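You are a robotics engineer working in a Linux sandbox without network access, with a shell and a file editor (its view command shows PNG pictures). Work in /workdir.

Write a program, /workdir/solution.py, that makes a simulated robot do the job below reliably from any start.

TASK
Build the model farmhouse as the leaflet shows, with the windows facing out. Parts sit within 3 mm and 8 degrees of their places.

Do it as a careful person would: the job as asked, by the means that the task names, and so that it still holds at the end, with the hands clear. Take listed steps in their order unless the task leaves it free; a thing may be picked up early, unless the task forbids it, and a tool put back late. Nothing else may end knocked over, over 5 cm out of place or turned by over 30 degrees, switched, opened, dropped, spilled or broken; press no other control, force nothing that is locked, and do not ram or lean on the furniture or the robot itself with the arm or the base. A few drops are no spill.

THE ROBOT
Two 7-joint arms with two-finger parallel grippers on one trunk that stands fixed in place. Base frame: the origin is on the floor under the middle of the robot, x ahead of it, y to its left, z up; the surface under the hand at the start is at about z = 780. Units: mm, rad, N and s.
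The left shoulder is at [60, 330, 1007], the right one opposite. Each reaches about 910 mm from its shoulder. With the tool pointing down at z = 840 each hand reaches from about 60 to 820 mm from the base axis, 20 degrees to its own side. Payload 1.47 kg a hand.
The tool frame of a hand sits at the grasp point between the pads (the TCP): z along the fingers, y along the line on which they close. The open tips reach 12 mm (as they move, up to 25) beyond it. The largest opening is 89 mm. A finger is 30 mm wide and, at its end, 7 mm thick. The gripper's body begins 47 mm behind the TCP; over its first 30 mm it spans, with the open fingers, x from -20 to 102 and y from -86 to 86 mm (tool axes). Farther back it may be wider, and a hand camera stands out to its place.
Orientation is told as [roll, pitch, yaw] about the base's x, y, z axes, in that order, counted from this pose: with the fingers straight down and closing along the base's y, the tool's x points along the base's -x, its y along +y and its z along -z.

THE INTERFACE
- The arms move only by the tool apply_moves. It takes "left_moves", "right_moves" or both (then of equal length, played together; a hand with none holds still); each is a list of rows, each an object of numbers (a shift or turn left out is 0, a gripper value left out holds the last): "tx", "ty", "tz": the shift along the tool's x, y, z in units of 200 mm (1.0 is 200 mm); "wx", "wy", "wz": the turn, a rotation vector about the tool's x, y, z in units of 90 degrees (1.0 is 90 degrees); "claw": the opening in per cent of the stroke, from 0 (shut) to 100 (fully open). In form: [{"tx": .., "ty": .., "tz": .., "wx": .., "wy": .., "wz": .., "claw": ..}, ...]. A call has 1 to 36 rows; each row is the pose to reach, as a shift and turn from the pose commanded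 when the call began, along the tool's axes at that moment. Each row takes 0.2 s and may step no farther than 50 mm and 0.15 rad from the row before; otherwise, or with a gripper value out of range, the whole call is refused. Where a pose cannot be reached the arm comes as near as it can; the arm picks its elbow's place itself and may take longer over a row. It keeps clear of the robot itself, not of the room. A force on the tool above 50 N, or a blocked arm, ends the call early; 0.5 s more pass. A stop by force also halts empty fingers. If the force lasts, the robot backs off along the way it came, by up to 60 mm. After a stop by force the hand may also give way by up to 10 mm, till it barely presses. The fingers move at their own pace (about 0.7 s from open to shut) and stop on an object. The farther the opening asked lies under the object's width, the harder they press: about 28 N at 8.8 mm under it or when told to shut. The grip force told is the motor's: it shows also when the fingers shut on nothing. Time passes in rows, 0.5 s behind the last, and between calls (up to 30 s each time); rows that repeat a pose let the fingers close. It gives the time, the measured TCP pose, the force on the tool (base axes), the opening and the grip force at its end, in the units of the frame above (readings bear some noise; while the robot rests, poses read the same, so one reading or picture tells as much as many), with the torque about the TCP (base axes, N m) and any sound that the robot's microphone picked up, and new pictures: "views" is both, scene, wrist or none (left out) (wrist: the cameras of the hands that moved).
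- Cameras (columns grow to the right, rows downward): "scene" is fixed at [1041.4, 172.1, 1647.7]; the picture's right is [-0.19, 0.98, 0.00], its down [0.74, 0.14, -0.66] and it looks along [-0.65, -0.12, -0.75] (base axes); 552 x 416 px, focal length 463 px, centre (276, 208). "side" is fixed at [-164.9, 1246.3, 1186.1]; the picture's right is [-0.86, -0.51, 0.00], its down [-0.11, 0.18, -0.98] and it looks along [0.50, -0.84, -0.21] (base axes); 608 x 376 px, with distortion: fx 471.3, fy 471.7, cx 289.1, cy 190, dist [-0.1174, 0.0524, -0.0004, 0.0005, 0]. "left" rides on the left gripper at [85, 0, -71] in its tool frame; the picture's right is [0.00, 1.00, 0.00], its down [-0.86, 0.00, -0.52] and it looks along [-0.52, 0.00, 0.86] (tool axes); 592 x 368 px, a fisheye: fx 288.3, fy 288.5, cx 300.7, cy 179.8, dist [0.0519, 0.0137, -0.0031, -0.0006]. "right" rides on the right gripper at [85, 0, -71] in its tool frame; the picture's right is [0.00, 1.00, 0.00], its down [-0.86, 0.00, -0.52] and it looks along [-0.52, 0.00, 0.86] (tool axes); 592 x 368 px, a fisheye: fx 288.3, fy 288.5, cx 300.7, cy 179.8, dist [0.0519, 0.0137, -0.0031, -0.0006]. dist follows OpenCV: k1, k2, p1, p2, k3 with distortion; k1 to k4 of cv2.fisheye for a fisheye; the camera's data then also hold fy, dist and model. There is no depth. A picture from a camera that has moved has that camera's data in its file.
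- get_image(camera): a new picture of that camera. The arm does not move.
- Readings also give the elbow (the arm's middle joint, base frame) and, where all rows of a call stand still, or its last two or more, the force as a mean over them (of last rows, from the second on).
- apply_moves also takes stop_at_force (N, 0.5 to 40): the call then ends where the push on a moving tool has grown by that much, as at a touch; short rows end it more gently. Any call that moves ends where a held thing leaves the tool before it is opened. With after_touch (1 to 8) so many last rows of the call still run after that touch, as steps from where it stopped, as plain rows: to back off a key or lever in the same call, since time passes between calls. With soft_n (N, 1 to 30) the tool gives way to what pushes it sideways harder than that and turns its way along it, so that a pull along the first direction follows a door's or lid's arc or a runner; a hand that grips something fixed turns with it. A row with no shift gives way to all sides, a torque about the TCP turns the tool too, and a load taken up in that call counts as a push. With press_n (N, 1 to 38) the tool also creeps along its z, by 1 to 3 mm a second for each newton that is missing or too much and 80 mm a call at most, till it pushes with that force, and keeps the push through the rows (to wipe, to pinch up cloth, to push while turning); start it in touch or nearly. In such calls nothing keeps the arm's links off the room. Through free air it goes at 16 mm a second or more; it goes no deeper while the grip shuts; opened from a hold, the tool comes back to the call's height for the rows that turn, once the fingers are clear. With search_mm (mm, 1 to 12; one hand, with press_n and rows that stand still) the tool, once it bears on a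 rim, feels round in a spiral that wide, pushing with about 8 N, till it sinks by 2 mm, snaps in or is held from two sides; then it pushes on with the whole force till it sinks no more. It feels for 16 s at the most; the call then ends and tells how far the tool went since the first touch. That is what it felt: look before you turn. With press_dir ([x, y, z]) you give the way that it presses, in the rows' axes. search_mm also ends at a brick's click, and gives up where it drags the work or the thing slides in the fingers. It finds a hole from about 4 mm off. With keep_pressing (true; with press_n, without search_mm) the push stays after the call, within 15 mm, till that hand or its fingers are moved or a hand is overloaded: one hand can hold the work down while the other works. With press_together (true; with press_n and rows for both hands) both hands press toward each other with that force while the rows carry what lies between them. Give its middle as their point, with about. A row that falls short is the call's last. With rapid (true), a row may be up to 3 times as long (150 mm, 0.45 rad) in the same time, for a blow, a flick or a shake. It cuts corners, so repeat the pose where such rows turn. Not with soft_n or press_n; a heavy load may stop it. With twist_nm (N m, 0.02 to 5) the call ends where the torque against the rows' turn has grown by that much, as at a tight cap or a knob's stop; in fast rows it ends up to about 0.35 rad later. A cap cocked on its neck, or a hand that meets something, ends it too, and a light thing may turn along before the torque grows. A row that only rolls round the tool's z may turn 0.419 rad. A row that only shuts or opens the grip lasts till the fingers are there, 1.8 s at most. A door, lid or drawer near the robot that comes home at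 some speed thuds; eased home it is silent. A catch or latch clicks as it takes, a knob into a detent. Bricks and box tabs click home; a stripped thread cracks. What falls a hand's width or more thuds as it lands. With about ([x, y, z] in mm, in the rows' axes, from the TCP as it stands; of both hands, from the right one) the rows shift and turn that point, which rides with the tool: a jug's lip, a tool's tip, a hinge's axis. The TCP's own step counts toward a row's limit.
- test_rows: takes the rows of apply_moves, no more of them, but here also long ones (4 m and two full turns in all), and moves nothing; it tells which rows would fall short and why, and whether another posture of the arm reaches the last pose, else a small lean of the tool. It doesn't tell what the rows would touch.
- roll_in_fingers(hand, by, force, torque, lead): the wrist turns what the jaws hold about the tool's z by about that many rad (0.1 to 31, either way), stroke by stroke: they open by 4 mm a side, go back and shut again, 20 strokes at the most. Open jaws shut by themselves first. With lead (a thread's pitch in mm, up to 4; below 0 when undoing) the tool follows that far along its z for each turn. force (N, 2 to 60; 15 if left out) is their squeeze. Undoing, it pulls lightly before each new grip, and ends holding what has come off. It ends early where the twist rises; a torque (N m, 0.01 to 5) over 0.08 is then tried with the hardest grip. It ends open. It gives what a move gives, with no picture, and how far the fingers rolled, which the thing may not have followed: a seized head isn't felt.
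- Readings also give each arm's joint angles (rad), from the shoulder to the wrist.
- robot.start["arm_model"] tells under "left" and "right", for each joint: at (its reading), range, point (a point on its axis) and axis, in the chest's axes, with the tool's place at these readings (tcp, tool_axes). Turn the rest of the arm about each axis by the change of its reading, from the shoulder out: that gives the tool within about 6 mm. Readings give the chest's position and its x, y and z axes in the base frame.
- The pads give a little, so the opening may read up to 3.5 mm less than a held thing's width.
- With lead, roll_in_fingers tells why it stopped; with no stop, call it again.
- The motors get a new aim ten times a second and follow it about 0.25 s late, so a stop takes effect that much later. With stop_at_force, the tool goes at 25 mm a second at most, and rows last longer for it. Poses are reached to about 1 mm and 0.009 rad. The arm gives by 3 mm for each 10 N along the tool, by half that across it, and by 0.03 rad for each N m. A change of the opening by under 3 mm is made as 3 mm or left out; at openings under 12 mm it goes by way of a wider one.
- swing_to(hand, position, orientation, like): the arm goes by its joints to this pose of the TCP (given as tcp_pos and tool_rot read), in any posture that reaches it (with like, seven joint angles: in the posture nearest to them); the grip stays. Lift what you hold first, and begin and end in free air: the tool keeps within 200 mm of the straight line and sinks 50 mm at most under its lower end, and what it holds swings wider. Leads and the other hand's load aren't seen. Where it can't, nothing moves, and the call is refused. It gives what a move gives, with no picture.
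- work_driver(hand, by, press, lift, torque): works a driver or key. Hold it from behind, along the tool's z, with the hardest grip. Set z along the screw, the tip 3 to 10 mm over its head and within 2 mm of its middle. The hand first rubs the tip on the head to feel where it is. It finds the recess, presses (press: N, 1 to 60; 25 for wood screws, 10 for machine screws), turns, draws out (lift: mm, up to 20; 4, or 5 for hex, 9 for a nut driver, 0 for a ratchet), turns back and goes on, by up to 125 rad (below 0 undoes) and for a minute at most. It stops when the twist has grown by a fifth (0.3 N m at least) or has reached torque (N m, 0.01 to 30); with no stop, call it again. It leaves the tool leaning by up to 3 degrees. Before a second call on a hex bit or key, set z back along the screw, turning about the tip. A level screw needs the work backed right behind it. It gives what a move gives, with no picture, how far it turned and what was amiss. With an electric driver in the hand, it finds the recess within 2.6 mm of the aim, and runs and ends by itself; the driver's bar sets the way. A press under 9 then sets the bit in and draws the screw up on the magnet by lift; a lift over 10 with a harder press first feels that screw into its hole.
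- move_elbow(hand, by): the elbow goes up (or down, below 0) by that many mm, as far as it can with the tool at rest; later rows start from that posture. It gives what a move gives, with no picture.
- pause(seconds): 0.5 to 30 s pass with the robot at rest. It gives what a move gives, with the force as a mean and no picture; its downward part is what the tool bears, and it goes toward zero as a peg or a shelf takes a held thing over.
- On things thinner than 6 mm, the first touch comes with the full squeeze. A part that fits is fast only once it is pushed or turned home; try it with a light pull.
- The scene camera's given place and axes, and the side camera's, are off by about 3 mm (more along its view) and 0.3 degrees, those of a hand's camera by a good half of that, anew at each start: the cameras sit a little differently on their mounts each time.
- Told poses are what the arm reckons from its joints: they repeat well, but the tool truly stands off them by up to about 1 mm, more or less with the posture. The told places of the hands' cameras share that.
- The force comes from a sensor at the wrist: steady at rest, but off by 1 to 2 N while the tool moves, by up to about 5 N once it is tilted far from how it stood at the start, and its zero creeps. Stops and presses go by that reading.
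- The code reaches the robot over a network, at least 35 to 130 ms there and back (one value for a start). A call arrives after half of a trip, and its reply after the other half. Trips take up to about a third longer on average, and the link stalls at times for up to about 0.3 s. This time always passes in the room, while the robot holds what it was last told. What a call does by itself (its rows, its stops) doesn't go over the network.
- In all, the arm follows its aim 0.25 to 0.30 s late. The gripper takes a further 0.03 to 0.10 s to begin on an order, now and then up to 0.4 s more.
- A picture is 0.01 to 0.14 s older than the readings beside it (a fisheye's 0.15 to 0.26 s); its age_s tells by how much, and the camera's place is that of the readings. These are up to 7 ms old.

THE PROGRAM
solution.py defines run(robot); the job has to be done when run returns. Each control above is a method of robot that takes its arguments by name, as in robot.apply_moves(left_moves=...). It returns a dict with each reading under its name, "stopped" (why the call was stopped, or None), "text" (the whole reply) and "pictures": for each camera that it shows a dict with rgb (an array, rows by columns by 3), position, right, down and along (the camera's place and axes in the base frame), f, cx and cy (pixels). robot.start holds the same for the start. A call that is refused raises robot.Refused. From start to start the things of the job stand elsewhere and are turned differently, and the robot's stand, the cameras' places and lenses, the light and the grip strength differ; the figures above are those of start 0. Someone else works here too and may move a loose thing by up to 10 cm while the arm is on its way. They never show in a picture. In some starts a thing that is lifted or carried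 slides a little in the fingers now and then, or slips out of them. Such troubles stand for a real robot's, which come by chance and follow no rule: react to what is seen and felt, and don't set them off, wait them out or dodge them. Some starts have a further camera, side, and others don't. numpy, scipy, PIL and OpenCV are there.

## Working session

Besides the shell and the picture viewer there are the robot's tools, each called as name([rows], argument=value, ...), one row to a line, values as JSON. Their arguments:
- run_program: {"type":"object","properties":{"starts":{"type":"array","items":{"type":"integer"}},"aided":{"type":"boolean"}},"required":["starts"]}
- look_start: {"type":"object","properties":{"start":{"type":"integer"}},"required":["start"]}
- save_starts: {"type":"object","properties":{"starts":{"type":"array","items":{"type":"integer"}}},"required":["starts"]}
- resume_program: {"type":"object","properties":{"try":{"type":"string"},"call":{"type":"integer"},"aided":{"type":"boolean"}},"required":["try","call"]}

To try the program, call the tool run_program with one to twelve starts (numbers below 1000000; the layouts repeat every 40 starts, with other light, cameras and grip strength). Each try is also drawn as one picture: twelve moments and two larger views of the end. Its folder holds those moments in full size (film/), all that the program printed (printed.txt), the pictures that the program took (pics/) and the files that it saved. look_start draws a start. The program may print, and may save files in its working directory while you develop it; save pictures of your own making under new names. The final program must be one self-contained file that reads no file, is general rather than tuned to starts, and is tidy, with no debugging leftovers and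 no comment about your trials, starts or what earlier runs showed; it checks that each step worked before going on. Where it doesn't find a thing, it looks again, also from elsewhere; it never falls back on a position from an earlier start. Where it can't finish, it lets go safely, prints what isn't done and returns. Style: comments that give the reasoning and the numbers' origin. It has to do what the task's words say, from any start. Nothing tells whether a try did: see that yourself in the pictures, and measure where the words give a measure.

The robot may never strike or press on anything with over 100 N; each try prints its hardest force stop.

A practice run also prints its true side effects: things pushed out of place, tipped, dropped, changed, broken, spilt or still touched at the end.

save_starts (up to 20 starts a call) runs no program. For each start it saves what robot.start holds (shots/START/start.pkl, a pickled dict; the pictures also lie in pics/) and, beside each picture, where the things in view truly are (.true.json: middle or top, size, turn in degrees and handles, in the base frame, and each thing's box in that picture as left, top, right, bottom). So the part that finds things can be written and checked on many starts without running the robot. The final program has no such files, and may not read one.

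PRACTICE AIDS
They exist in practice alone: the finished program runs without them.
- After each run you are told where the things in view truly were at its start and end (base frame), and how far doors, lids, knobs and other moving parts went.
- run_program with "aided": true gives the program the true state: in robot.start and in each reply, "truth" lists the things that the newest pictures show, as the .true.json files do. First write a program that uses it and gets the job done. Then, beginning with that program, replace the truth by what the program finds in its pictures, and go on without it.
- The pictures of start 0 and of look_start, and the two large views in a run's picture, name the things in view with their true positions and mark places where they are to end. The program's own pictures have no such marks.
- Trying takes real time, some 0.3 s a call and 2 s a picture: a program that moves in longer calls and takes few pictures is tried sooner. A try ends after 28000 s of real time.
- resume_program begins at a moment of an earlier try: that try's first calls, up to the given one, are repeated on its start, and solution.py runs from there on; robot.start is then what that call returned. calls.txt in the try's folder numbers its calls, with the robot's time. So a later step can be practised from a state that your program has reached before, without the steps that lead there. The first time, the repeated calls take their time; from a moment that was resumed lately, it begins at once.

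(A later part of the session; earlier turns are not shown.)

run_program(starts=[32,37,39,30,33,34,35,38])

```text
start 32: the program ran to its end; ended at 1067 s after 515 calls; force stops 0; side effects: none; picture: runs/039_start32/film.png
truly, at the start (base frame, mm): farmhouse base middle [401.0, -50.0, 817.0], turned -90.0 degrees; model balcony middle [438.0, -263.0, 800.0], turned 27.0 degrees; model water trough middle [255.0, -75.0, 798.0], turned 31.0 degrees; long beam middle [312.0, 385.0, 798.0], turned 0.0 degrees; long beam middle [312.0, 344.0, 798.0], turned 0.0 degrees; short beam middle [312.0, 221.0, 798.0], turned 0.0 degrees; short beam middle [312.0, 180.0, 798.0], turned 0.0 degrees; window beam middle [421.0, 335.0, 798.0], turned -90.0 degrees; window beam middle [421.0, 170.0, 798.0], turned -90.0 degrees; short beam middle [312.0, 139.0, 798.0], turned 0.0 degrees; short beam middle [285.0, -204.0, 798.0], turned 176.0 degrees; long beam middle [312.0, 303.0, 798.0], turned 0.0 degrees; long beam middle [312.0, 262.0, 798.0], turned 0.0 degrees; short beam middle [484.0, 302.0, 798.0], turned -134.0 degrees; short beam middle [477.0, 185.0, 798.0], turned -80.0 degrees; model gable middle [265.0, -425.0, 809.0], turned -90.0 degrees
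truly, at the end (base frame, mm): farmhouse base middle [401.0, -50.0, 817.0], turned -90.0 degrees; model balcony middle [357.0, -49.0, 848.0], turned -88.0 degrees; model water trough middle [364.0, -129.0, 805.0], turned 90.0 degrees; long beam middle [379.0, -50.0, 881.0], turned -90.0 degrees; long beam middle [451.0, -49.0, 881.0], turned -90.0 degrees; short beam middle [416.0, -4.0, 855.0], turned 0.0 degrees; short beam middle [416.0, -96.0, 855.0], turned 0.0 degrees; window beam middle [452.0, -50.0, 864.0], turned 90.0 degrees; window beam middle [379.0, -49.0, 864.0], turned -90.0 degrees; short beam middle [415.0, -4.0, 890.0], turned 0.0 degrees; short beam middle [416.0, -96.0, 873.0], turned -180.0 degrees; long beam middle [451.0, -50.0, 846.0], turned -90.0 degrees; long beam middle [379.0, -50.0, 846.0], turned -90.0 degrees; short beam middle [415.0, -3.0, 873.0], turned -180.0 degrees; short beam middle [415.0, -96.0, 890.0], turned -180.0 degrees; model gable middle [451.0, -50.0, 911.0], turned -90.0 degrees
[348] the left arm has no way to where it is needed
[348] the left arm has no way to where it is needed
[348] the left arm has no way to where it is needed
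[348] the left arm has no way to where it is needed
[348] the left arm has no way to where it is needed
[348] the left arm has no way to where it is needed
[348] the left arm has no way to where it is needed
RING 21 views | roof -0.3 0.4 -0.6 =0.8 ang 0.1 | turret -0.5 0.5 0.5 =0.8 ang 1.0 | chimney -0.3 0.4 -0.3 =0.6 ang 0.6 | spire -1.1 0.7 0.5 =1.3 ang 0.7

start 37: the program ran to its end; ended at 968 s after 501 calls; force stops 0; side effects: none; picture: runs/039_start37/film.png
truly, at the start (base frame, mm): farmhouse base middle [501.0, 0.0, 817.0], turned -90.0 degrees; model balcony middle [457.0, -229.0, 800.0], turned -163.0 degrees; model water trough middle [367.0, 183.0, 798.0], turned 16.0 degrees; long beam middle [412.0, 435.0, 798.0], turned 0.0 degrees; long beam middle [412.0, 394.0, 798.0], turned 0.0 degrees; short beam middle [447.0, 169.0, 798.0], turned -143.0 degrees; short beam middle [412.0, 230.0, 798.0], turned 0.0 degrees; window beam middle [521.0, 385.0, 798.0], turned -90.0 degrees; window beam middle [521.0, 220.0, 798.0], turned -90.0 degrees; short beam middle [624.0, 314.0, 787.0], turned 99.0 degrees; short beam middle [385.0, -4.0, 798.0], turned -105.0 degrees; long beam middle [412.0, 353.0, 798.0], turned 0.0 degrees; long beam middle [412.0, 312.0, 798.0], turned 0.0 degrees; short beam middle [570.0, 385.0, 798.0], turned -90.0 degrees; short beam middle [570.0, 220.0, 798.0], turned -90.0 degrees; model gable middle [365.0, -375.0, 809.0], turned -90.0 degrees
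truly, at the end (base frame, mm): farmhouse base middle [501.0, 0.0, 817.0], turned -90.0 degrees; model balcony middle [456.0, 0.0, 848.0], turned -90.0 degrees; model water trough middle [463.0, -81.0, 805.0], turned 90.0 degrees; long beam middle [479.0, 1.0, 846.0], turned -90.0 degrees; long beam middle [551.0, 0.0, 846.0], turned -90.0 degrees; short beam middle [515.0, -45.0, 855.0], turned 180.0 degrees; short beam middle [515.0, 46.0, 873.0], turned -1.0 degrees; window beam middle [551.0, 0.0, 864.0], turned 90.0 degrees; window beam middle [478.0, 1.0, 864.0], turned -90.0 degrees; short beam middle [515.0, 46.0, 890.0], turned 180.0 degrees; short beam middle [514.0, -46.0, 890.0], turned 180.0 degrees; long beam middle [479.0, 0.0, 881.0], turned -90.0 degrees; long beam middle [551.0, 0.0, 881.0], turned -90.0 degrees; short beam middle [515.0, -46.0, 873.0], turned 180.0 degrees; short beam middle [515.0, 47.0, 855.0], turned 0.0 degrees; model gable middle [551.0, -1.0, 911.0], turned -90.0 degrees
RING 21 views | roof 0.0 -0.4 -0.5 =0.6 ang 0.5 | turret -0.7 -0.4 1.1 =1.3 ang 4.7 | chimney 0.2 -0.6 -0.1 =0.6 ang 1.8 | spire -1.3 -1.0 0.6 =1.8 ang 0.7

start 39: the program ran to its end; ended at 1231 s after 598 calls; force stops 0; side effects: none; picture: runs/039_start39/film.png
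truly, at the start (base frame, mm): farmhouse base middle [480.0, -143.0, 817.0], turned 172.0 degrees; model balcony middle [395.0, -374.0, 800.0], turned 1.0 degrees; model water trough middle [571.0, -269.0, 798.0], turned 121.0 degrees; long beam middle [412.0, 285.0, 798.0], turned 0.0 degrees; long beam middle [412.0, 244.0, 798.0], turned 0.0 degrees; short beam middle [412.0, 121.0, 798.0], turned 0.0 degrees; short beam middle [412.0, 80.0, 798.0], turned 0.0 degrees; window beam middle [521.0, 235.0, 798.0], turned -90.0 degrees; window beam middle [620.0, 223.0, 790.0], turned 95.0 degrees; short beam middle [514.0, 32.0, 798.0], turned -18.0 degrees; short beam middle [425.0, -22.0, 798.0], turned -176.0 degrees; long beam middle [412.0, 203.0, 798.0], turned 0.0 degrees; long beam middle [412.0, 162.0, 798.0], turned 0.0 degrees; short beam middle [555.0, 280.0, 798.0], turned 97.0 degrees; short beam middle [579.0, 105.0, 798.0], turned 22.0 degrees; model gable middle [365.0, -525.0, 809.0], turned -90.0 degrees
truly, at the end (base frame, mm): farmhouse base middle [480.0, -143.0, 817.0], turned 172.0 degrees; model balcony middle [486.0, -99.0, 848.0], turned 171.0 degrees; model water trough middle [407.0, -93.0, 805.0], turned 172.0 degrees; long beam middle [473.0, -192.0, 881.0], turned -9.0 degrees; long beam middle [484.0, -121.0, 881.0], turned -9.0 degrees; short beam middle [524.0, -163.0, 873.0], turned -98.0 degrees; short beam middle [433.0, -149.0, 873.0], turned 82.0 degrees; window beam middle [483.0, -120.0, 864.0], turned 171.0 degrees; window beam middle [473.0, -193.0, 864.0], turned 171.0 degrees; short beam middle [523.0, -164.0, 855.0], turned -98.0 degrees; short beam middle [432.0, -150.0, 855.0], turned -98.0 degrees; long beam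 middle [473.0, -193.0, 846.0], turned -8.0 degrees; long beam middle [483.0, -122.0, 846.0], turned -8.0 degrees; short beam middle [433.0, -150.0, 890.0], turned 81.0 degrees; short beam middle [524.0, -163.0, 890.0], turned 81.0 degrees; model gable middle [473.0, -192.0, 911.0], turned -9.0 degrees
[190] the fingers missed the long beam
[487] the right arm has no way to where it is needed
RING 23 views | roof -0.8 -1.4 -0.1 =1.6 ang 0.5 | turret -0.5 -1.0 1.7 =2.0 ang 4.6 | chimney -0.4 -1.8 0.1 =1.8 ang 0.6 | spire 0.0 -0.7 1.1 =1.3 ang 1.5

start 30: the program ran to its end; ended at 1307 s after 675 calls; force stops 0; side effects: none; picture: runs/039_start30/film.png
truly, at the start (base frame, mm): farmhouse base middle [501.0, -50.0, 817.0], turned -90.0 degrees; model balcony middle [365.0, -105.0, 800.0], turned 124.0 degrees; model water trough middle [362.0, 45.0, 798.0], turned 115.0 degrees; long beam middle [432.0, 387.0, 798.0], turned 169.0 degrees; long beam middle [412.0, 344.0, 798.0], turned 0.0 degrees; short beam middle [412.0, 221.0, 798.0], turned 0.0 degrees; short beam middle [412.0, 180.0, 798.0], turned 0.0 degrees; window beam middle [586.0, 308.0, 798.0], turned -174.0 degrees; window beam middle [521.0, 170.0, 798.0], turned -90.0 degrees; short beam middle [412.0, 139.0, 798.0], turned 0.0 degrees; short beam middle [412.0, 98.0, 798.0], turned 0.0 degrees; long beam middle [412.0, 303.0, 798.0], turned 0.0 degrees; long beam middle [412.0, 262.0, 798.0], turned 0.0 degrees; short beam middle [595.0, 407.0, 798.0], turned -70.0 degrees; short beam middle [607.0, 233.0, 798.0], turned 150.0 degrees; model gable middle [365.0, -425.0, 809.0], turned -90.0 degrees
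truly, at the end (base frame, mm): farmhouse base middle [501.0, -50.0, 817.0], turned -90.0 degrees; model balcony middle [456.0, -49.0, 848.0], turned -90.0 degrees; model water trough middle [463.0, -130.0, 805.0], turned 90.0 degrees; long beam middle [479.0, -50.0, 846.0], turned 90.0 degrees; long beam middle [479.0, -49.0, 881.0], turned -90.0 degrees; short beam middle [516.0, -4.0, 873.0], turned 0.0 degrees; short beam middle [515.0, -96.0, 873.0], turned 0.0 degrees; window beam middle [552.0, -50.0, 864.0], turned 90.0 degrees; window beam middle [479.0, -50.0, 864.0], turned -90.0 degrees; short beam middle [516.0, -4.0, 855.0], turned -1.0 degrees; short beam middle [515.0, -96.0, 855.0], turned -1.0 degrees; long beam middle [552.0, -50.0, 881.0], turned -90.0 degrees; long beam middle [551.0, -50.0, 846.0], turned -90.0 degrees; short beam middle [515.0, -96.0, 890.0], turned 180.0 degrees; short beam middle [515.0, -3.0, 890.0], turned 180.0 degrees; model gable middle [551.0, -49.0, 911.0], turned -90.0 degrees
[171] the left arm was stopped (stopped in row 4 (left hand): the held thing left the tool; the commanded pose is now the measured one)
[256] the fingers met something 11 mm above their grip on the long beam
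[352] the long beam catches on the way into its place
RING 21 views | roof -0.1 -0.6 -0.6 =0.9 ang 0.2 | turret 0.2 -0.2 0.9 =1.0 ang 7.0 | chimney 0.1 -0.4 -0.1 =0.4 ang 0.8 | spire -0.4 -0.3 0.7 =0.9 ang 2.8

start 33: the program ran to its end; ended at 1006 s after 512 calls; force stops 0; side effects: none; picture: runs/039_start33/film.png
truly, at the start (base frame, mm): farmhouse base middle [401.0, -100.0, 817.0], turned -90.0 degrees; model balcony middle [260.0, -130.0, 800.0], turned -71.0 degrees; model water trough middle [275.0, -40.0, 798.0], turned -47.0 degrees; long beam middle [281.0, 353.0, 798.0], turned 155.0 degrees; long beam middle [312.0, 294.0, 798.0], turned 0.0 degrees; short beam middle [312.0, 171.0, 798.0], turned 0.0 degrees; short beam middle [312.0, 130.0, 798.0], turned 0.0 degrees; window beam middle [421.0, 285.0, 798.0], turned -90.0 degrees; window beam middle [421.0, 120.0, 798.0], turned -90.0 degrees; short beam middle [494.0, 251.0, 798.0], turned 33.0 degrees; short beam middle [286.0, 42.0, 798.0], turned 176.0 degrees; long beam middle [312.0, 253.0, 798.0], turned 0.0 degrees; long beam middle [389.0, 144.0, 798.0], turned -88.0 degrees; short beam middle [499.0, 354.0, 798.0], turned 80.0 degrees; short beam middle [470.0, 120.0, 798.0], turned -90.0 degrees; model gable middle [265.0, -475.0, 809.0], turned -90.0 degrees
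truly, at the end (base frame, mm): farmhouse base middle [401.0, -100.0, 817.0], turned -90.0 degrees; model balcony middle [357.0, -100.0, 848.0], turned -89.0 degrees; model water trough middle [363.0, -180.0, 805.0], turned -90.0 degrees; long beam middle [451.0, -100.0, 881.0], turned 90.0 degrees; long beam middle [451.0, -100.0, 846.0], turned -90.0 degrees; short beam middle [415.0, -54.0, 855.0], turned 0.0 degrees; short beam middle [416.0, -146.0, 855.0], turned 0.0 degrees; window beam middle [452.0, -101.0, 864.0], turned 90.0 degrees; window beam middle [379.0, -100.0, 864.0], turned -90.0 degrees; short beam middle [416.0, -146.0, 873.0], turned 0.0 degrees; short beam middle [416.0, -54.0, 890.0], turned -180.0 degrees; long beam middle [379.0, -100.0, 846.0], turned 90.0 degrees; long beam middle [379.0, -100.0, 881.0], turned -90.0 degrees; short beam middle [415.0, -54.0, 873.0], turned 0.0 degrees; short beam middle [416.0, -146.0, 890.0], turned 180.0 degrees; model gable middle [452.0, -100.0, 911.0], turned -90.0 degrees
RING 21 views | roof -0.0 0.7 -0.4 =0.8 ang 0.5 | turret 0.8 0.8 0.5 =1.3 ang 2.6 | chimney 0.1 0.5 -0.1 =0.6 ang 0.7 | spire 0.9 -0.2 0.6 =1.1 ang 1.8

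start 34: the program ran to its end; ended at 1239 s after 1054 calls; force stops 0; side effects: none; picture: runs/039_start34/film.png
truly, at the start (base frame, mm): farmhouse base middle [401.0, -150.0, 817.0], turned -90.0 degrees; model balcony middle [326.0, -317.0, 800.0], turned 27.0 degrees; model water trough middle [255.0, -228.0, 798.0], turned -172.0 degrees; long beam middle [308.0, 330.0, 787.0], turned 4.0 degrees; long beam middle [312.0, 244.0, 798.0], turned 0.0 degrees; short beam middle [312.0, 121.0, 798.0], turned 0.0 degrees; short beam middle [257.0, -102.0, 798.0], turned -96.0 degrees; window beam middle [421.0, 235.0, 798.0], turned -90.0 degrees; window beam middle [421.0, 70.0, 798.0], turned -90.0 degrees; short beam middle [312.0, 39.0, 798.0], turned 0.0 degrees; short beam middle [312.0, -2.0, 798.0], turned 0.0 degrees; long beam middle [312.0, 203.0, 798.0], turned 0.0 degrees; long beam middle [312.0, 162.0, 798.0], turned 0.0 degrees; short beam middle [526.0, 264.0, 787.0], turned -80.0 degrees; short beam middle [498.0, 116.0, 798.0], turned -139.0 degrees; model gable middle [265.0, -525.0, 809.0], turned -90.0 degrees
truly, at the end (base frame, mm): farmhouse base middle [401.0, -150.0, 817.0], turned -90.0 degrees; model balcony middle [357.0, -150.0, 848.0], turned -91.0 degrees; model water trough middle [363.0, -230.0, 805.0], turned -90.0 degrees; long beam middle [451.0, -150.0, 881.0], turned 90.0 degrees; long beam middle [379.0, -150.0, 846.0], turned -90.0 degrees; short beam middle [415.0, -196.0, 873.0], turned 0.0 degrees; short beam middle [415.0, -196.0, 890.0], turned -1.0 degrees; window beam middle [452.0, -150.0, 864.0], turned 90.0 degrees; window beam middle [379.0, -150.0, 864.0], turned -90.0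 degrees; short beam middle [415.0, -104.0, 855.0], turned 0.0 degrees; short beam middle [415.0, -196.0, 855.0], turned 0.0 degrees; long beam middle [451.0, -150.0, 846.0], turned -90.0 degrees; long beam middle [379.0, -150.0, 881.0], turned -90.0 degrees; short beam middle [415.0, -104.0, 890.0], turned 0.0 degrees; short beam middle [415.0, -104.0, 873.0], turned 180.0 degrees; model gable middle [451.0, -150.0, 911.0], turned -90.0 degrees
[843] the right arm was stopped (stopped in row 4 (right hand): the held thing left the tool; the commanded pose is now the measured one)
RING 21 views | roof -0.4 -1.1 -0.6 =1.3 ang 0.2 | turret -0.0 -1.2 0.6 =1.3 ang 1.0 | chimney 0.4 -1.4 -0.1 =1.5 ang 1.0 | spire 0.6 -1.5 0.5 =1.6 ang 0.3

start 35: the program ran to its end; ended at 1264 s after 613 calls; force stops 0; side effects: none; picture: runs/039_start35/film.png
truly, at the start (base frame, mm): farmhouse base middle [542.0, -47.0, 817.0], turned -90.0 degrees; model balcony middle [430.0, -302.0, 800.0], turned -60.0 degrees; model water trough middle [511.0, -229.0, 798.0], turned -94.0 degrees; long beam middle [452.0, 388.0, 798.0], turned 0.0 degrees; long beam middle [452.0, 347.0, 798.0], turned 0.0 degrees; short beam middle [394.0, 63.0, 798.0], turned 72.0 degrees; short beam middle [453.0, 183.0, 798.0], turned 0.0 degrees; window beam middle [571.0, 415.0, 798.0], turned 101.0 degrees; window beam middle [573.0, 257.0, 798.0], turned 91.0 degrees; short beam middle [453.0, 142.0, 798.0], turned 0.0 degrees; short beam middle [487.0, 87.0, 798.0], turned -175.0 degrees; long beam middle [452.0, 306.0, 798.0], turned 0.0 degrees; long beam middle [453.0, 265.0, 798.0], turned 0.0 degrees; short beam middle [479.0, 235.0, 798.0], turned -176.0 degrees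; short beam middle [631.0, 206.0, 798.0], turned -123.0 degrees; model gable middle [406.0, -423.0, 809.0], turned -90.0 degrees
truly, at the end (base frame, mm): farmhouse base middle [542.0, -47.0, 817.0], turned -90.0 degrees; model balcony middle [498.0, -47.0, 848.0], turned -90.0 degrees; model water trough middle [504.0, -128.0, 805.0], turned -90.0 degrees; long beam middle [520.0, -47.0, 881.0], turned -90.0 degrees; long beam middle [520.0, -47.0, 846.0], turned -90.0 degrees; short beam middle [557.0, -1.0, 890.0], turned -1.0 degrees; short beam middle [556.0, -1.0, 873.0], turned 0.0 degrees; window beam middle [593.0, -47.0, 864.0], turned 90.0 degrees; window beam middle [520.0, -47.0, 864.0], turned -90.0 degrees; short beam middle [556.0, -1.0, 855.0], turned 0.0 degrees; short beam middle [557.0, -93.0, 855.0], turned -180.0 degrees; long beam middle [592.0, -47.0, 846.0], turned -90.0 degrees; long beam middle [592.0, -47.0, 881.0], turned -90.0 degrees; short beam middle [556.0, -93.0, 890.0], turned 179.0 degrees; short beam middle [556.0, -93.0, 873.0], turned -179.0 degrees; model gable middle [520.0, -46.0, 911.0], turned -91.0 degrees
[183] no way was found to bring a window beam to its place
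[352] the right arm was stopped on its way (stopped in row 5 (right hand): the held thing left the tool; the commanded pose is now the measured one)
[510] the chimney is no longer where it was
RING 21 views | roof -1.1 -0.9 -0.5 =1.5 ang 1.0 | turret -2.1 -1.3 0.4 =2.5 ang 2.6 | chimney -0.4 -1.8 -0.1 =1.9 ang 1.9 | spire -2.8 -1.5 0.6 =3.2 ang 0.6

start 38: the program ran to its end; ended at 1152 s after 563 calls; force stops 0; side effects: none; picture: runs/039_start38/film.png
truly, at the start (base frame, mm): farmhouse base middle [551.0, 0.0, 817.0], turned -90.0 degrees; model balcony middle [411.0, -61.0, 800.0], turned 6.0 degrees; model water trough middle [502.0, -496.0, 789.0], turned -89.0 degrees; long beam middle [462.0, 435.0, 798.0], turned 0.0 degrees; long beam middle [462.0, 394.0, 798.0], turned 0.0 degrees; short beam middle [462.0, 271.0, 798.0], turned 0.0 degrees; short beam middle [651.0, 397.0, 798.0], turned -92.0 degrees; window beam middle [567.0, 433.0, 798.0], turned 74.0 degrees; window beam middle [571.0, 220.0, 798.0], turned -90.0 degrees; short beam middle [453.0, 144.0, 798.0], turned -169.0 degrees; short beam middle [390.0, 58.0, 798.0], turned 84.0 degrees; long beam middle [462.0, 353.0, 798.0], turned 0.0 degrees; long beam middle [462.0, 312.0, 798.0], turned 0.0 degrees; short beam middle [620.0, 385.0, 798.0], turned -90.0 degrees; short beam middle [664.0, 248.0, 796.0], turned -154.0 degrees; model gable middle [497.0, -323.0, 809.0], turned -90.0 degrees
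truly, at the end (base frame, mm): farmhouse base middle [551.0, 0.0, 817.0], turned -90.0 degrees; model balcony middle [507.0, 0.0, 848.0], turned -88.0 degrees; model water trough middle [513.0, -79.0, 805.0], turned -90.0 degrees; long beam middle [529.0, 1.0, 846.0], turned -90.0 degrees; long beam middle [601.0, 1.0, 846.0], turned -90.0 degrees; short beam middle [565.0, 47.0, 855.0], turned 0.0 degrees; short beam middle [565.0, -45.0, 890.0], turned -180.0 degrees; window beam middle [602.0, 1.0, 864.0], turned 90.0 degrees; window beam middle [528.0, 1.0, 864.0], turned -90.0 degrees; short beam middle [565.0, -45.0, 855.0], turned -180.0 degrees; short beam middle [565.0, -45.0, 873.0], turned -180.0 degrees; long beam middle [528.0, 0.0, 881.0], turned -90.0 degrees; long beam middle [600.0, 1.0, 881.0], turned -90.0 degrees; short beam middle [565.0, 47.0, 890.0], turned 180.0 degrees; short beam middle [565.0, 47.0, 873.0], turned -180.0 degrees; model gable middle [528.0, 1.0, 911.0], turned -90.0 degrees
[121] the fingers missed the long beam
[429] the right arm was stopped on its way (stopped in row 11 (right hand): the held thing left the tool; the commanded pose is now the measured one)
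RING 21 views | roof -0.5 -1.2 -0.4 =1.3 ang 0.3 | turret 0.1 -1.8 0.9 =2.0 ang 3.7 | chimney -0.3 -0.6 -0.1 =0.7 ang 1.7 | spire 0.4 -1.7 0.8 =1.9 ang 1.6
```

```bash
cd /workdir && cp dev/solution_clean1.py /tmp/keep.py; for s in 35 39 38 37 34; do echo "== $s"; awk '/PLACED gable/{n++} n>=2' runs/039_start$s/diag.txt | grep -E "pull|straight|PLACED|RING|peck|parent" | cut -c1-200; done
```

```text
== 35
[ 986|470] PLACED gable seen off by 0.5 -0.3 -0.3 / -0.2 0.2 0.1 house 555.8 -47.5 789.4 -90.1
[1003|478]   pull -0.7 0.4 0.0 / 0.0 -0.0 0.0
[1006|479]   pull -1.0 0.1 0.0 / 0.0 0.0 0.0
[1012|481]   peck 0.3 tool-xy 0.1 0.1 yaw -0.0 row 16
[1013|482]   straight 1 1.1 -0.2 -0.5 / -0.2 -0.0 -0.1 -> -0.1 -0.3 -0.0 / 0.2 0.2 -0.1 F 0.1 0.1 -0.9
[1022|487] PLACED roof seen off by -0.5 -0.1 -1.5 / -0.3 -0.6 0.1 house 555.5 -47.0 791.3 -90.0
[1038|495]   track 0.69 -0.0 -0.0 -0.0 / -0.0 0.0 -0.0 parent -0.0 -0.0 0.0 / -0.1 0.2 -0.1
[1038|495]   pull -0.9 0.3 0.0 / 0.0 -0.0 0.1
[1041|496]   track 0.72 0.1 0.2 0.3 / 0.1 -0.1 -0.1 parent -0.0 0.0 0.0 / 0.0 0.0 -0.0
[1041|496]   pull -0.4 0.5 0.0 / 0.0 -0.0 0.0
[1046|498]   peck 7.1 tool-xy 0.2 0.0 yaw 0.2 row 10
[1050|499]   peck -1.2 tool-xy -0.4 -0.7 yaw -0.3 row 18
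[1053|503]   straight 4 -0.3 -0.9 -0.5 / 0.1 0.0 -0.3 -> -0.9 0.2 -0.4 / 0.0 -0.1 0.2 F 0.0 -0.1 0.2
[1060|508]   track 0.56 1.1 -0.6 1.2 / -0.2 -0.5 -0.1 parent -0.3 -0.0 -0.1 / 0.1 0.0 -1.0
[1060|508] PLACED turret seen off by -1.4 -0.6 0.2 / -0.4 0.8 -1.0 house 557.0 -47.0 790.9 -90.1
[1102|529]   track 0.70 -0.1 0.1 0.0 / 0.0 0.0 -0.0 parent -0.0 -0.1 -0.1 / 0.1 0.1 0.0
[1102|529]   pull -
[1105|530]   track 0.62 0.5 -0.3 -0.1 / -0.1 -0.1 0.1 parent 0.0 -0.1 -0.1 / -0.0 0.1 -0.0
[1105|530]   pull -
[1109|532]   peck 7.9 tool-xy 0.1 -0.4 yaw -0.2 row 10
[1114|533]   peck -1.1 tool-xy -0.5 -0.4 yaw -0.2 row 19
[1114|534]   straight 1 -0.4 -0.5 -0.5 / 0.2 -0.2 -0.2 -> -0.3 -0.3 -0.4 / -0.1 0.2 0.3 F -0.1 0.3 0.2
[1124|539]   track 0.51 1.4 -2.5 -0.0 / -0.4 -0.4 0.0 parent -0.3 0.1 -0.2 / 0.1 0.3 -0.1
[1124|539] PLACED chimney seen off by -0.7 -0.4 -0.7 / -0.5 0.5 -0.1 house 557.8 -48.3 789.9 -91.2
[1139|547]   track 0.58 -0.2 -0.1 -0.1 / -0.1 0.1 0.0 parent -0.1 0.3 -0.0 / -0.0 0.2 -0.0
[1139|547]   pull -
[1142|548]   track 0.55 0.1 0.2 -0.3 / -0.1 -0.1 0.1 parent -0.1 0.2 -0.0 / 0.0 0.1 -0.0
[1142|548]   pull -
[1147|550]   peck 1.6 tool-xy 0.3 -0.2 yaw 0.4 row 15
[1147|550]   straight 0 0.3 -0.2 -0.5 / -0.3 -0.2 0.4 -> 0.3 -0.2 -0.5 / -0.3 -0.2 0.4 F -0.1 0.3 0.6
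[1154|555]   track 0.50 0.2 1.2 0.6 / 0.2 0.2 0.9 parent 0.0 -0.1 0.0 / 0.1 -0.0 0.0
[1154|555] PLACED spire seen off by -0.8 -0.3 1.7 / 0.3 -0.2 -0.6 house 557.2 -47.4 790.2 -90.1
[1264|613] RING 21 views | roof -1.1 -0.9 -0.5 =1.5 ang 1.0 | turret -2.1 -1.3 0.4 =2.5 ang 2.6 | chimney -0.4 -1.8 -0.1 =1.9 ang 1.9 | spire -2.8 -1.5 0.6 =3.2 ang 0.6
== 39
[ 921|441] PLACED gable seen off by -0.6 -0.2 -0.5 / -1.0 0.2 0.1 house 479.3 -157.2 789.7 171.6
[ 937|449]   pull 0.2 -0.7 0.0 / 0.0 0.0 -0.0
[ 940|450]   pull 0.1 -0.4 0.0 / 0.0 -0.0 -0.0
[ 946|452]   peck 0.8 tool-xy 0.6 -0.3 yaw -0.2 row 16
[ 946|452]   straight 0 0.1 -0.2 -0.5 / 0.1 -0.1 -0.1 -> 0.1 -0.2 -0.5 / 0.1 -0.1 -0.1 F 0.3 0.5 0.5
[ 952|457] PLACED roof seen off by -0.7 0.5 0.1 / 0.1 0.1 -0.0 house 478.3 -157.6 789.6 171.7
[ 970|465]   track 0.60 -0.0 0.1 0.0 / 0.0 0.0 -0.0 parent 0.1 0.1 0.1 / 0.1 -0.0 0.1
[ 970|465]   pull -1.0 0.9 0.0 / 0.0 0.0 -0.1
[ 973|466]   track 0.61 0.1 0.5 -0.2 / -0.0 0.0 -0.0 parent 0.2 0.1 0.1 / 0.1 -0.1 0.1
[ 973|466]   pull -0.8 1.0 0.0 / 0.0 -0.0 -0.2
[ 977|468]   peck 8.9 tool-xy -0.1 0.1 yaw -0.1 row 8 
[ 980|469]   peck 7.9 tool-xy -0.1 0.3 yaw -0.1 row 9 
[ 982|470]   peck 7.6 tool-xy -0.4 0.6 yaw -0.1 row 9 
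[ 986|471]   peck -0.1 tool-xy 0.1 -0.0 yaw -0.1 row 17
[ 989|475]   straight 4 0.9 -0.9 -0.5 / -0.1 0.2 0.0 -> 0.6 -0.8 0.4 / 0.2 -0.5 0.1 F -0.2 0.4 0.0
[ 999|480]   track 0.60 -0.3 -0.4 0.1 / -0.4 -0.0 -0.3 parent 0.0 -0.0 0.0 / -0.0 -0.0 -0.1
[ 999|480] PLACED turret seen off by -0.8 0.4 0.2 / 0.0 0.5 0.0 house 478.6 -156.1 789.8 171.3
[1090|517]   track 0.67 0.0 0.3 0.0 / 0.1 -0.0 -0.0 parent -0.0 0.0 -0.0 / -0.2 -0.1 0.1
[1090|517]   pull -
[1093|518]   track 0.64 0.1 -0.1 0.1 / 0.0 -0.0 -0.0 parent -0.0 0.0 -0.1 / -0.3 -0.1 0.1
[1093|518]   pull -
[1098|520]   peck -0.9 tool-xy -0.1 1.0 yaw 0.3 row 17
[1102|524]   straight 4 0.9 -0.2 -0.5 / -0.0 0.1 0.3 -> -0.3 0.4 -0.5 / -0.0 0.1 0.4 F 0.0 0.5 0.4
[1110|529]   track 0.48 0.1 -3.2 -0.4 / -1.1 -0.1 -0.1 parent 0.1 0.2 -0.1 / 0.0 -0.1 -0.0
[1110|529] PLACED chimney seen off by 0.1 -0.5 -0.2 / 0.1 0.4 0.7 house 479.1 -156.9 789.9 171.1
[1125|537]   track 0.62 -0.0 0.0 0.0 / -0.0 0.0 0.0 parent -0.4 -0.8 -0.0 / -0.0 0.1 0.0
[1125|537]   pull -0.4 -0.6 0.0 / 0.0 -0.0 0.2
[1128|538]   track 0.58 0.1 0.1 0.1 / 0.0 0.0 -0.1 parent -0.6 -0.8 -0.0 / 0.0 0.1 -0.0
[1128|538]   pull -0.3 -0.4 0.0 / -0.0 0.0 0.2
[1134|540]   peck 1.7 tool-xy -0.3 0.1 yaw 0.1 row 16
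[1134|540]   straight 0 0.0 0.4 -0.5 / -0.1 0.4 -0.1 -> 0.0 0.4 -0.5 / -0.1 0.4 -0.1 F 0.0 0.8 0.5
[1143|545]   track 0.59 -1.5 -0.5 -0.6 / -0.2 0.1 -0.3 parent 0.3 -0.6 0.0 / 0.0 0.0 0.0
[1143|545] PLACED spire seen off by -0.3 0.5 0.0 / -0.4 0.5 -0.1 house 477.8 -156.4 789.5 170.9
[1231|598] RING 23 views | roof -0.8 -1.4 -0.1 =1.6 ang 0.5 | turret -0.5 -1.0 1.7 =2.0 ang 4.6 | chimney -0.4 -1.8 0.1 =1.8 ang 0.6 | spire 0.0 -0.7 1.1 =1.3 ang 1.5
== 38
[ 861|420] PLACED gable seen off by -0.0 0.9 -0.6 / -0.2 0.2 0.3 house 564.5 0.3 789.2 -90.2
[ 946|448]   pull 0.0 -0.2 0.0 / -0.0 -0.0 0.0
[ 948|449]   pull -0.4 -0.6 0.0 / 0.0 0.0 0.1
[ 954|451]   peck 0.9 tool-xy 0.1 -0.1 yaw -0.0 row 17
[ 956|453]   straight 2 0.6 0.7 -0.5 / -0.2 0.0 -0.1 -> 0.3 -0.4 -0.3 / 0.5 -0.1 -0.1 F -0.3 -0.1 -1.2
[ 965|458] PLACED roof seen off by -0.2 0.4 -1.2 / -0.7 -0.4 -0.1 house 564.7 1.1 791.1 -90.0
[ 980|466]   track 0.50 -0.1 0.0 -0.2 / 0.0 0.1 0.0 parent -0.1 0.0 0.0 / 0.1 0.2 -0.0
[ 980|466]   pull -0.9 -0.0 0.0 / 0.0 0.0 0.0
[ 983|467]   track 0.54 -0.1 -0.4 0.4 / -0.1 0.0 -0.1 parent -0.2 0.1 0.0 / 0.1 0.2 -0.1
[ 983|467]   pull -0.9 -0.3 0.0 / 0.0 -0.0 0.0
[ 990|469]   peck -0.3 tool-xy -0.4 0.5 yaw 0.2 row 19
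[ 990|470]   straight 1 1.5 0.5 -0.5 / -0.2 -0.3 0.2 -> 0.2 -0.4 -0.6 / 0.2 0.1 -0.4 F 0.4 0.4 -0.4
[ 996|475]   track 0.44 0.5 -0.1 -0.7 / 0.1 -0.3 0.1 parent -1.2 0.1 0.0 / 0.1 0.2 0.1
[ 996|475] PLACED turret seen off by 0.5 -1.0 0.7 / 0.4 -0.2 0.1 house 564.8 0.3 789.0 -90.1
[1011|483]   track 0.67 0.1 0.2 0.1 / 0.1 -0.0 0.0 parent 0.0 0.0 -0.1 / -0.0 0.1 -0.1
[1011|483]   pull -
[1013|484]   track 0.64 0.3 0.2 0.0 / 0.0 -0.1 0.0 parent 0.1 -0.0 -0.1 / -0.1 0.0 -0.1
[1013|484]   pull -
[1019|486]   peck -1.1 tool-xy 0.1 0.6 yaw 0.2 row 17
[1021|488]   straight 2 0.6 0.1 -0.5 / 0.0 0.4 0.2 -> 0.3 0.0 0.7 / -0.0 -0.3 -0.2 F -0.1 0.1 -0.7
[1030|493]   track 0.57 1.3 -2.3 -0.7 / -0.6 -0.3 -0.1 parent -0.1 0.1 -0.2 / -0.1 0.1 0.2
[1030|493] PLACED chimney seen off by -0.3 0.3 -0.2 / -0.6 -0.0 -0.6 house 565.9 -0.2 789.5 -89.8
[1046|501]   track 0.64 -0.0 -0.0 -0.0 / -0.0 0.0 -0.0 parent -0.3 0.0 -0.0 / 0.0 0.2 -0.0
[1046|501]   pull -
[1049|502]   track 0.58 -0.1 0.5 -0.3 / 0.1 0.0 0.1 parent -0.3 0.0 -0.0 / 0.1 0.1 -0.0
[1049|502]   pull -
[1054|504]   peck 1.9 tool-xy 0.3 -0.1 yaw 0.4 row 15
[1055|505]   straight 1 0.2 -0.2 -0.5 / -0.0 0.0 0.4 -> 0.2 -0.2 -0.5 / -0.0 0.0 -0.1 F -0.3 -0.1 -0.5
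[1062|510]   track 0.55 1.3 1.4 1.0 / 0.1 -0.5 -0.2 parent 0.2 -1.0 0.0 / -0.0 -0.0 0.0
[1062|510] PLACED spire seen off by 0.4 -0.1 1.2 / -0.4 0.1 -0.1 house 566.7 1.0 790.8 -89.8
[1152|563] RING 21 views | roof -0.5 -1.2 -0.4 =1.3 ang 0.3 | turret 0.1 -1.8 0.9 =2.0 ang 3.7 | chimney -0.3 -0.6 -0.1 =0.7 ang 1.7 | spire 0.4 -1.7 0.8 =1.9 ang 1.6
== 37
[ 759|385] PLACED gable seen off by 0.0 0.4 -0.3 / -0.3 0.3 -0.1 house 513.2 -1.2 788.9 -90.1
[ 777|393]   pull -0.1 -0.8 0.0 / -0.0 0.0 0.0
[ 780|394]   pull -0.7 -1.0 0.0 / 0.0 -0.0 -0.1
[ 786|396]   peck 0.7 tool-xy 0.0 -0.2 yaw -0.1 row 17
[ 786|397]   straight 1 0.7 1.1 -0.5 / 0.1 -0.2 -0.0 -> -0.1 0.2 0.1 / 0.0 -0.0 0.0 F -0.2 0.2 -1.1
[ 795|402] PLACED roof seen off by 0.0 -0.1 -2.0 / -0.5 -0.3 -0.0 house 514.1 -0.2 790.9 -89.8
[ 809|410]   track 0.48 -0.4 0.0 -0.2 / 0.0 0.1 0.0 parent 0.0 0.0 -0.0 / 0.1 0.1 0.0
[ 809|410]   pull -0.2 -0.5 0.0 / 0.0 0.0 -0.1
[ 812|411]   track 0.51 0.5 0.8 0.4 / -0.0 -0.2 0.0 parent -0.2 0.0 -0.1 / 0.1 0.3 -0.0
[ 812|411]   pull 0.5 -0.5 0.0 / 0.0 -0.0 -0.1
[ 818|413]   peck 0.4 tool-xy -0.5 0.1 yaw 0.1 row 16
[ 818|413]   straight 0 -0.1 0.4 -0.5 / 0.0 0.1 0.3 -> -0.1 0.4 -0.5 / 0.0 0.1 0.3 F -0.4 0.0 0.7
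[ 823|418]   track 0.49 -0.0 -0.2 -0.2 / -0.1 -0.2 -0.0 parent -0.4 0.0 0.0 / 0.1 0.3 -0.0
[ 823|418] PLACED turret seen off by 0.1 0.0 1.0 / 0.0 -0.0 0.2 house 513.6 -0.4 788.9 -89.8
[ 843|426]   track 0.61 -0.0 0.0 0.0 / 0.0 0.0 0.0 parent 0.0 -0.0 -0.1 / 0.1 -0.1 -0.0
[ 843|426]   pull 0.3 0.2 0.0 / -0.0 0.0 0.2
[ 846|427]   track 0.63 0.3 0.5 -0.2 / -0.1 -0.1 -0.1 parent 0.0 -0.0 -0.1 / -0.0 -0.1 -0.1
[ 846|427]   pull 0.4 -0.0 0.0 / -0.0 -0.0 0.2
[ 851|429]   peck -1.0 tool-xy -0.2 0.1 yaw -0.1 row 18
[ 853|431]   straight 2 -0.5 0.2 -0.5 / -0.3 -0.2 -0.2 -> -0.4 -0.0 0.6 / 0.1 0.1 0.3 F -0.2 -0.1 -0.2
[ 858|436]   track 0.58 0.1 -0.9 -0.6 / -0.0 0.0 -0.3 parent -0.0 -0.1 -0.2 / -0.1 0.1 -0.2
[ 858|436] PLACED chimney seen off by 0.7 -0.2 0.4 / 0.1 -0.9 0.4 house 514.6 -2.1 788.9 -90.2
[ 872|444]   track 0.60 0.1 -0.0 0.0 / -0.0 -0.0 -0.0 parent -0.1 0.3 -0.0 / 0.1 0.1 -0.0
[ 872|444]   pull -
[ 875|445]   track 0.58 0.0 0.2 -0.4 / -0.1 -0.1 -0.0 parent -0.0 0.3 -0.0 / 0.1 0.2 -0.0
[ 875|445]   pull -
[ 880|447]   peck 2.0 tool-xy -0.0 0.4 yaw 0.1 row 16
[ 880|447]   straight 0 -0.3 -0.1 -0.5 / 0.0 -0.4 0.1 -> -0.3 -0.1 -0.5 / 0.0 -0.4 0.1 F -0.4 -0.1 0.2
[ 887|452]   track 0.55 1.2 1.7 1.3 / 0.4 0.0 0.4 parent 0.2 0.0 -0.0 / -0.0 0.0 0.0
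[ 887|452] PLACED spire seen off by -0.8 -0.8 1.2 / 0.4 -0.3 -0.4 house 516.1 -0.9 790.2 -90.1
[ 968|501] RING 21 views | roof 0.0 -0.4 -0.5 =0.6 ang 0.5 | turret -0.7 -0.4 1.1 =1.3 ang 4.7 | chimney 0.2 -0.6 -0.1 =0.6 ang 1.8 | spire -1.3 -1.0 0.6 =1.8 ang 0.7
== 34
[1010|926] PLACED gable seen off by 0.6 0.3 -0.5 / -0.1 -0.2 0.2 house 415.2 -150.0 789.0 -90.3
[1032|935]   pull -0.3 0.0 0.0 / -0.0 0.0 0.0
[1036|936]   pull -0.9 -0.1 0.0 / -0.0 -0.0 0.0
[1041|938]   peck 0.2 tool-xy 0.1 0.2 yaw 0.1 row 16
[1042|939]   straight 1 1.0 -0.1 -0.5 / -0.1 -0.1 0.0 -> -0.4 0.1 0.3 / -0.1 -0.0 0.0 F 0.0 -0.4 -0.4
[1051|944] PLACED roof seen off by -0.7 -0.8 -0.8 / -0.3 -0.5 -0.1 house 415.3 -149.9 790.6 -90.0
[1066|952]   track 0.47 -0.1 -0.0 -0.0 / -0.0 0.0 -0.0 parent -0.3 0.2 0.1 / 0.2 0.3 -0.1
[1066|952]   pull 0.6 -0.5 0.0 / -0.0 0.0 0.2
[1070|953]   track 0.51 0.5 -0.1 0.1 / -0.1 -0.1 0.0 parent -0.3 0.1 -0.1 / 0.1 0.3 -0.0
[1070|953]   pull 0.9 -0.7 0.0 / 0.0 0.0 -0.0
[1076|955]   peck -0.5 tool-xy -0.6 1.2 yaw -0.3 row 17
[1078|957]   straight 2 0.1 1.5 -0.5 / -0.1 0.4 -0.3 -> 0.1 -0.3 0.5 / -0.1 0.4 0.2 F 0.0 -0.3 0.3
[1083|962]   track 0.48 0.6 -0.4 -0.5 / 0.1 -0.3 0.0 parent -0.5 0.0 -0.0 / 0.0 0.4 -0.2
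[1083|962] PLACED turret seen off by 0.1 0.1 1.3 / -0.3 0.3 -0.3 house 415.7 -150.6 789.5 -90.1
[1100|970]   track 0.62 -0.3 0.1 0.0 / 0.0 0.2 -0.1 parent -0.0 0.1 -0.0 / -0.1 -0.0 -0.1
[1100|970]   pull -
[1102|971]   track 0.59 -0.3 0.4 -0.1 / 0.1 0.1 0.1 parent 0.0 0.1 -0.0 / -0.2 -0.1 -0.2
[1102|971]   pull -
[1108|973]   peck -0.5 tool-xy -0.5 0.1 yaw 0.4 row 17
[1111|977]   straight 4 0.1 -0.5 -0.5 / -0.2 0.2 0.4 -> -0.7 -0.1 -0.4 / -0.2 -0.5 0.4 F 0.2 -0.5 0.7
[1121|982]   track 0.57 1.8 -0.8 -0.1 / -0.4 -0.7 -0.1 parent -0.2 -0.2 -0.1 / -0.0 0.2 -0.1
[1121|982] PLACED chimney seen off by 0.7 -0.4 0.0 / -0.2 -0.0 -0.2 house 415.7 -150.2 789.5 -90.3
[1137|990]   track 0.64 -0.1 0.0 -0.0 / 0.0 0.1 -0.0 parent 0.0 -0.3 0.0 / 0.0 0.2 0.0
[1137|990]   pull -
[1140|991]   track 0.61 0.1 0.4 -0.2 / 0.1 -0.0 0.0 parent -0.1 -0.4 0.0 / 0.1 0.2 0.0
[1140|991]   pull -
[1145|993]   peck 1.1 tool-xy 0.5 0.3 yaw -0.3 row 16
[1149|997]   straight 4 0.6 0.0 -0.5 / -0.2 -0.3 -0.3 -> -0.0 -0.3 -0.4 / -0.2 -0.4 0.2 F 0.1 0.0 0.4
[1158|1002]   track 0.48 1.8 -1.4 0.2 / -0.3 -0.4 -0.3 parent 0.6 -0.0 0.0 / -0.0 -0.0 -0.0
[1158|1002] PLACED spire seen off by 0.9 -0.3 1.0 / -0.0 0.3 0.6 house 416.5 -150.5 789.6 -90.4
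[1239|1054] RING 21 views | roof -0.4 -1.1 -0.6 =1.3 ang 0.2 | turret -0.0 -1.2 0.6 =1.3 ang 1.0 | chimney 0.4 -1.4 -0.1 =1.5 ang 1.0 | spire 0.6 -1.5 0.5 =1.6 ang 0.3
```

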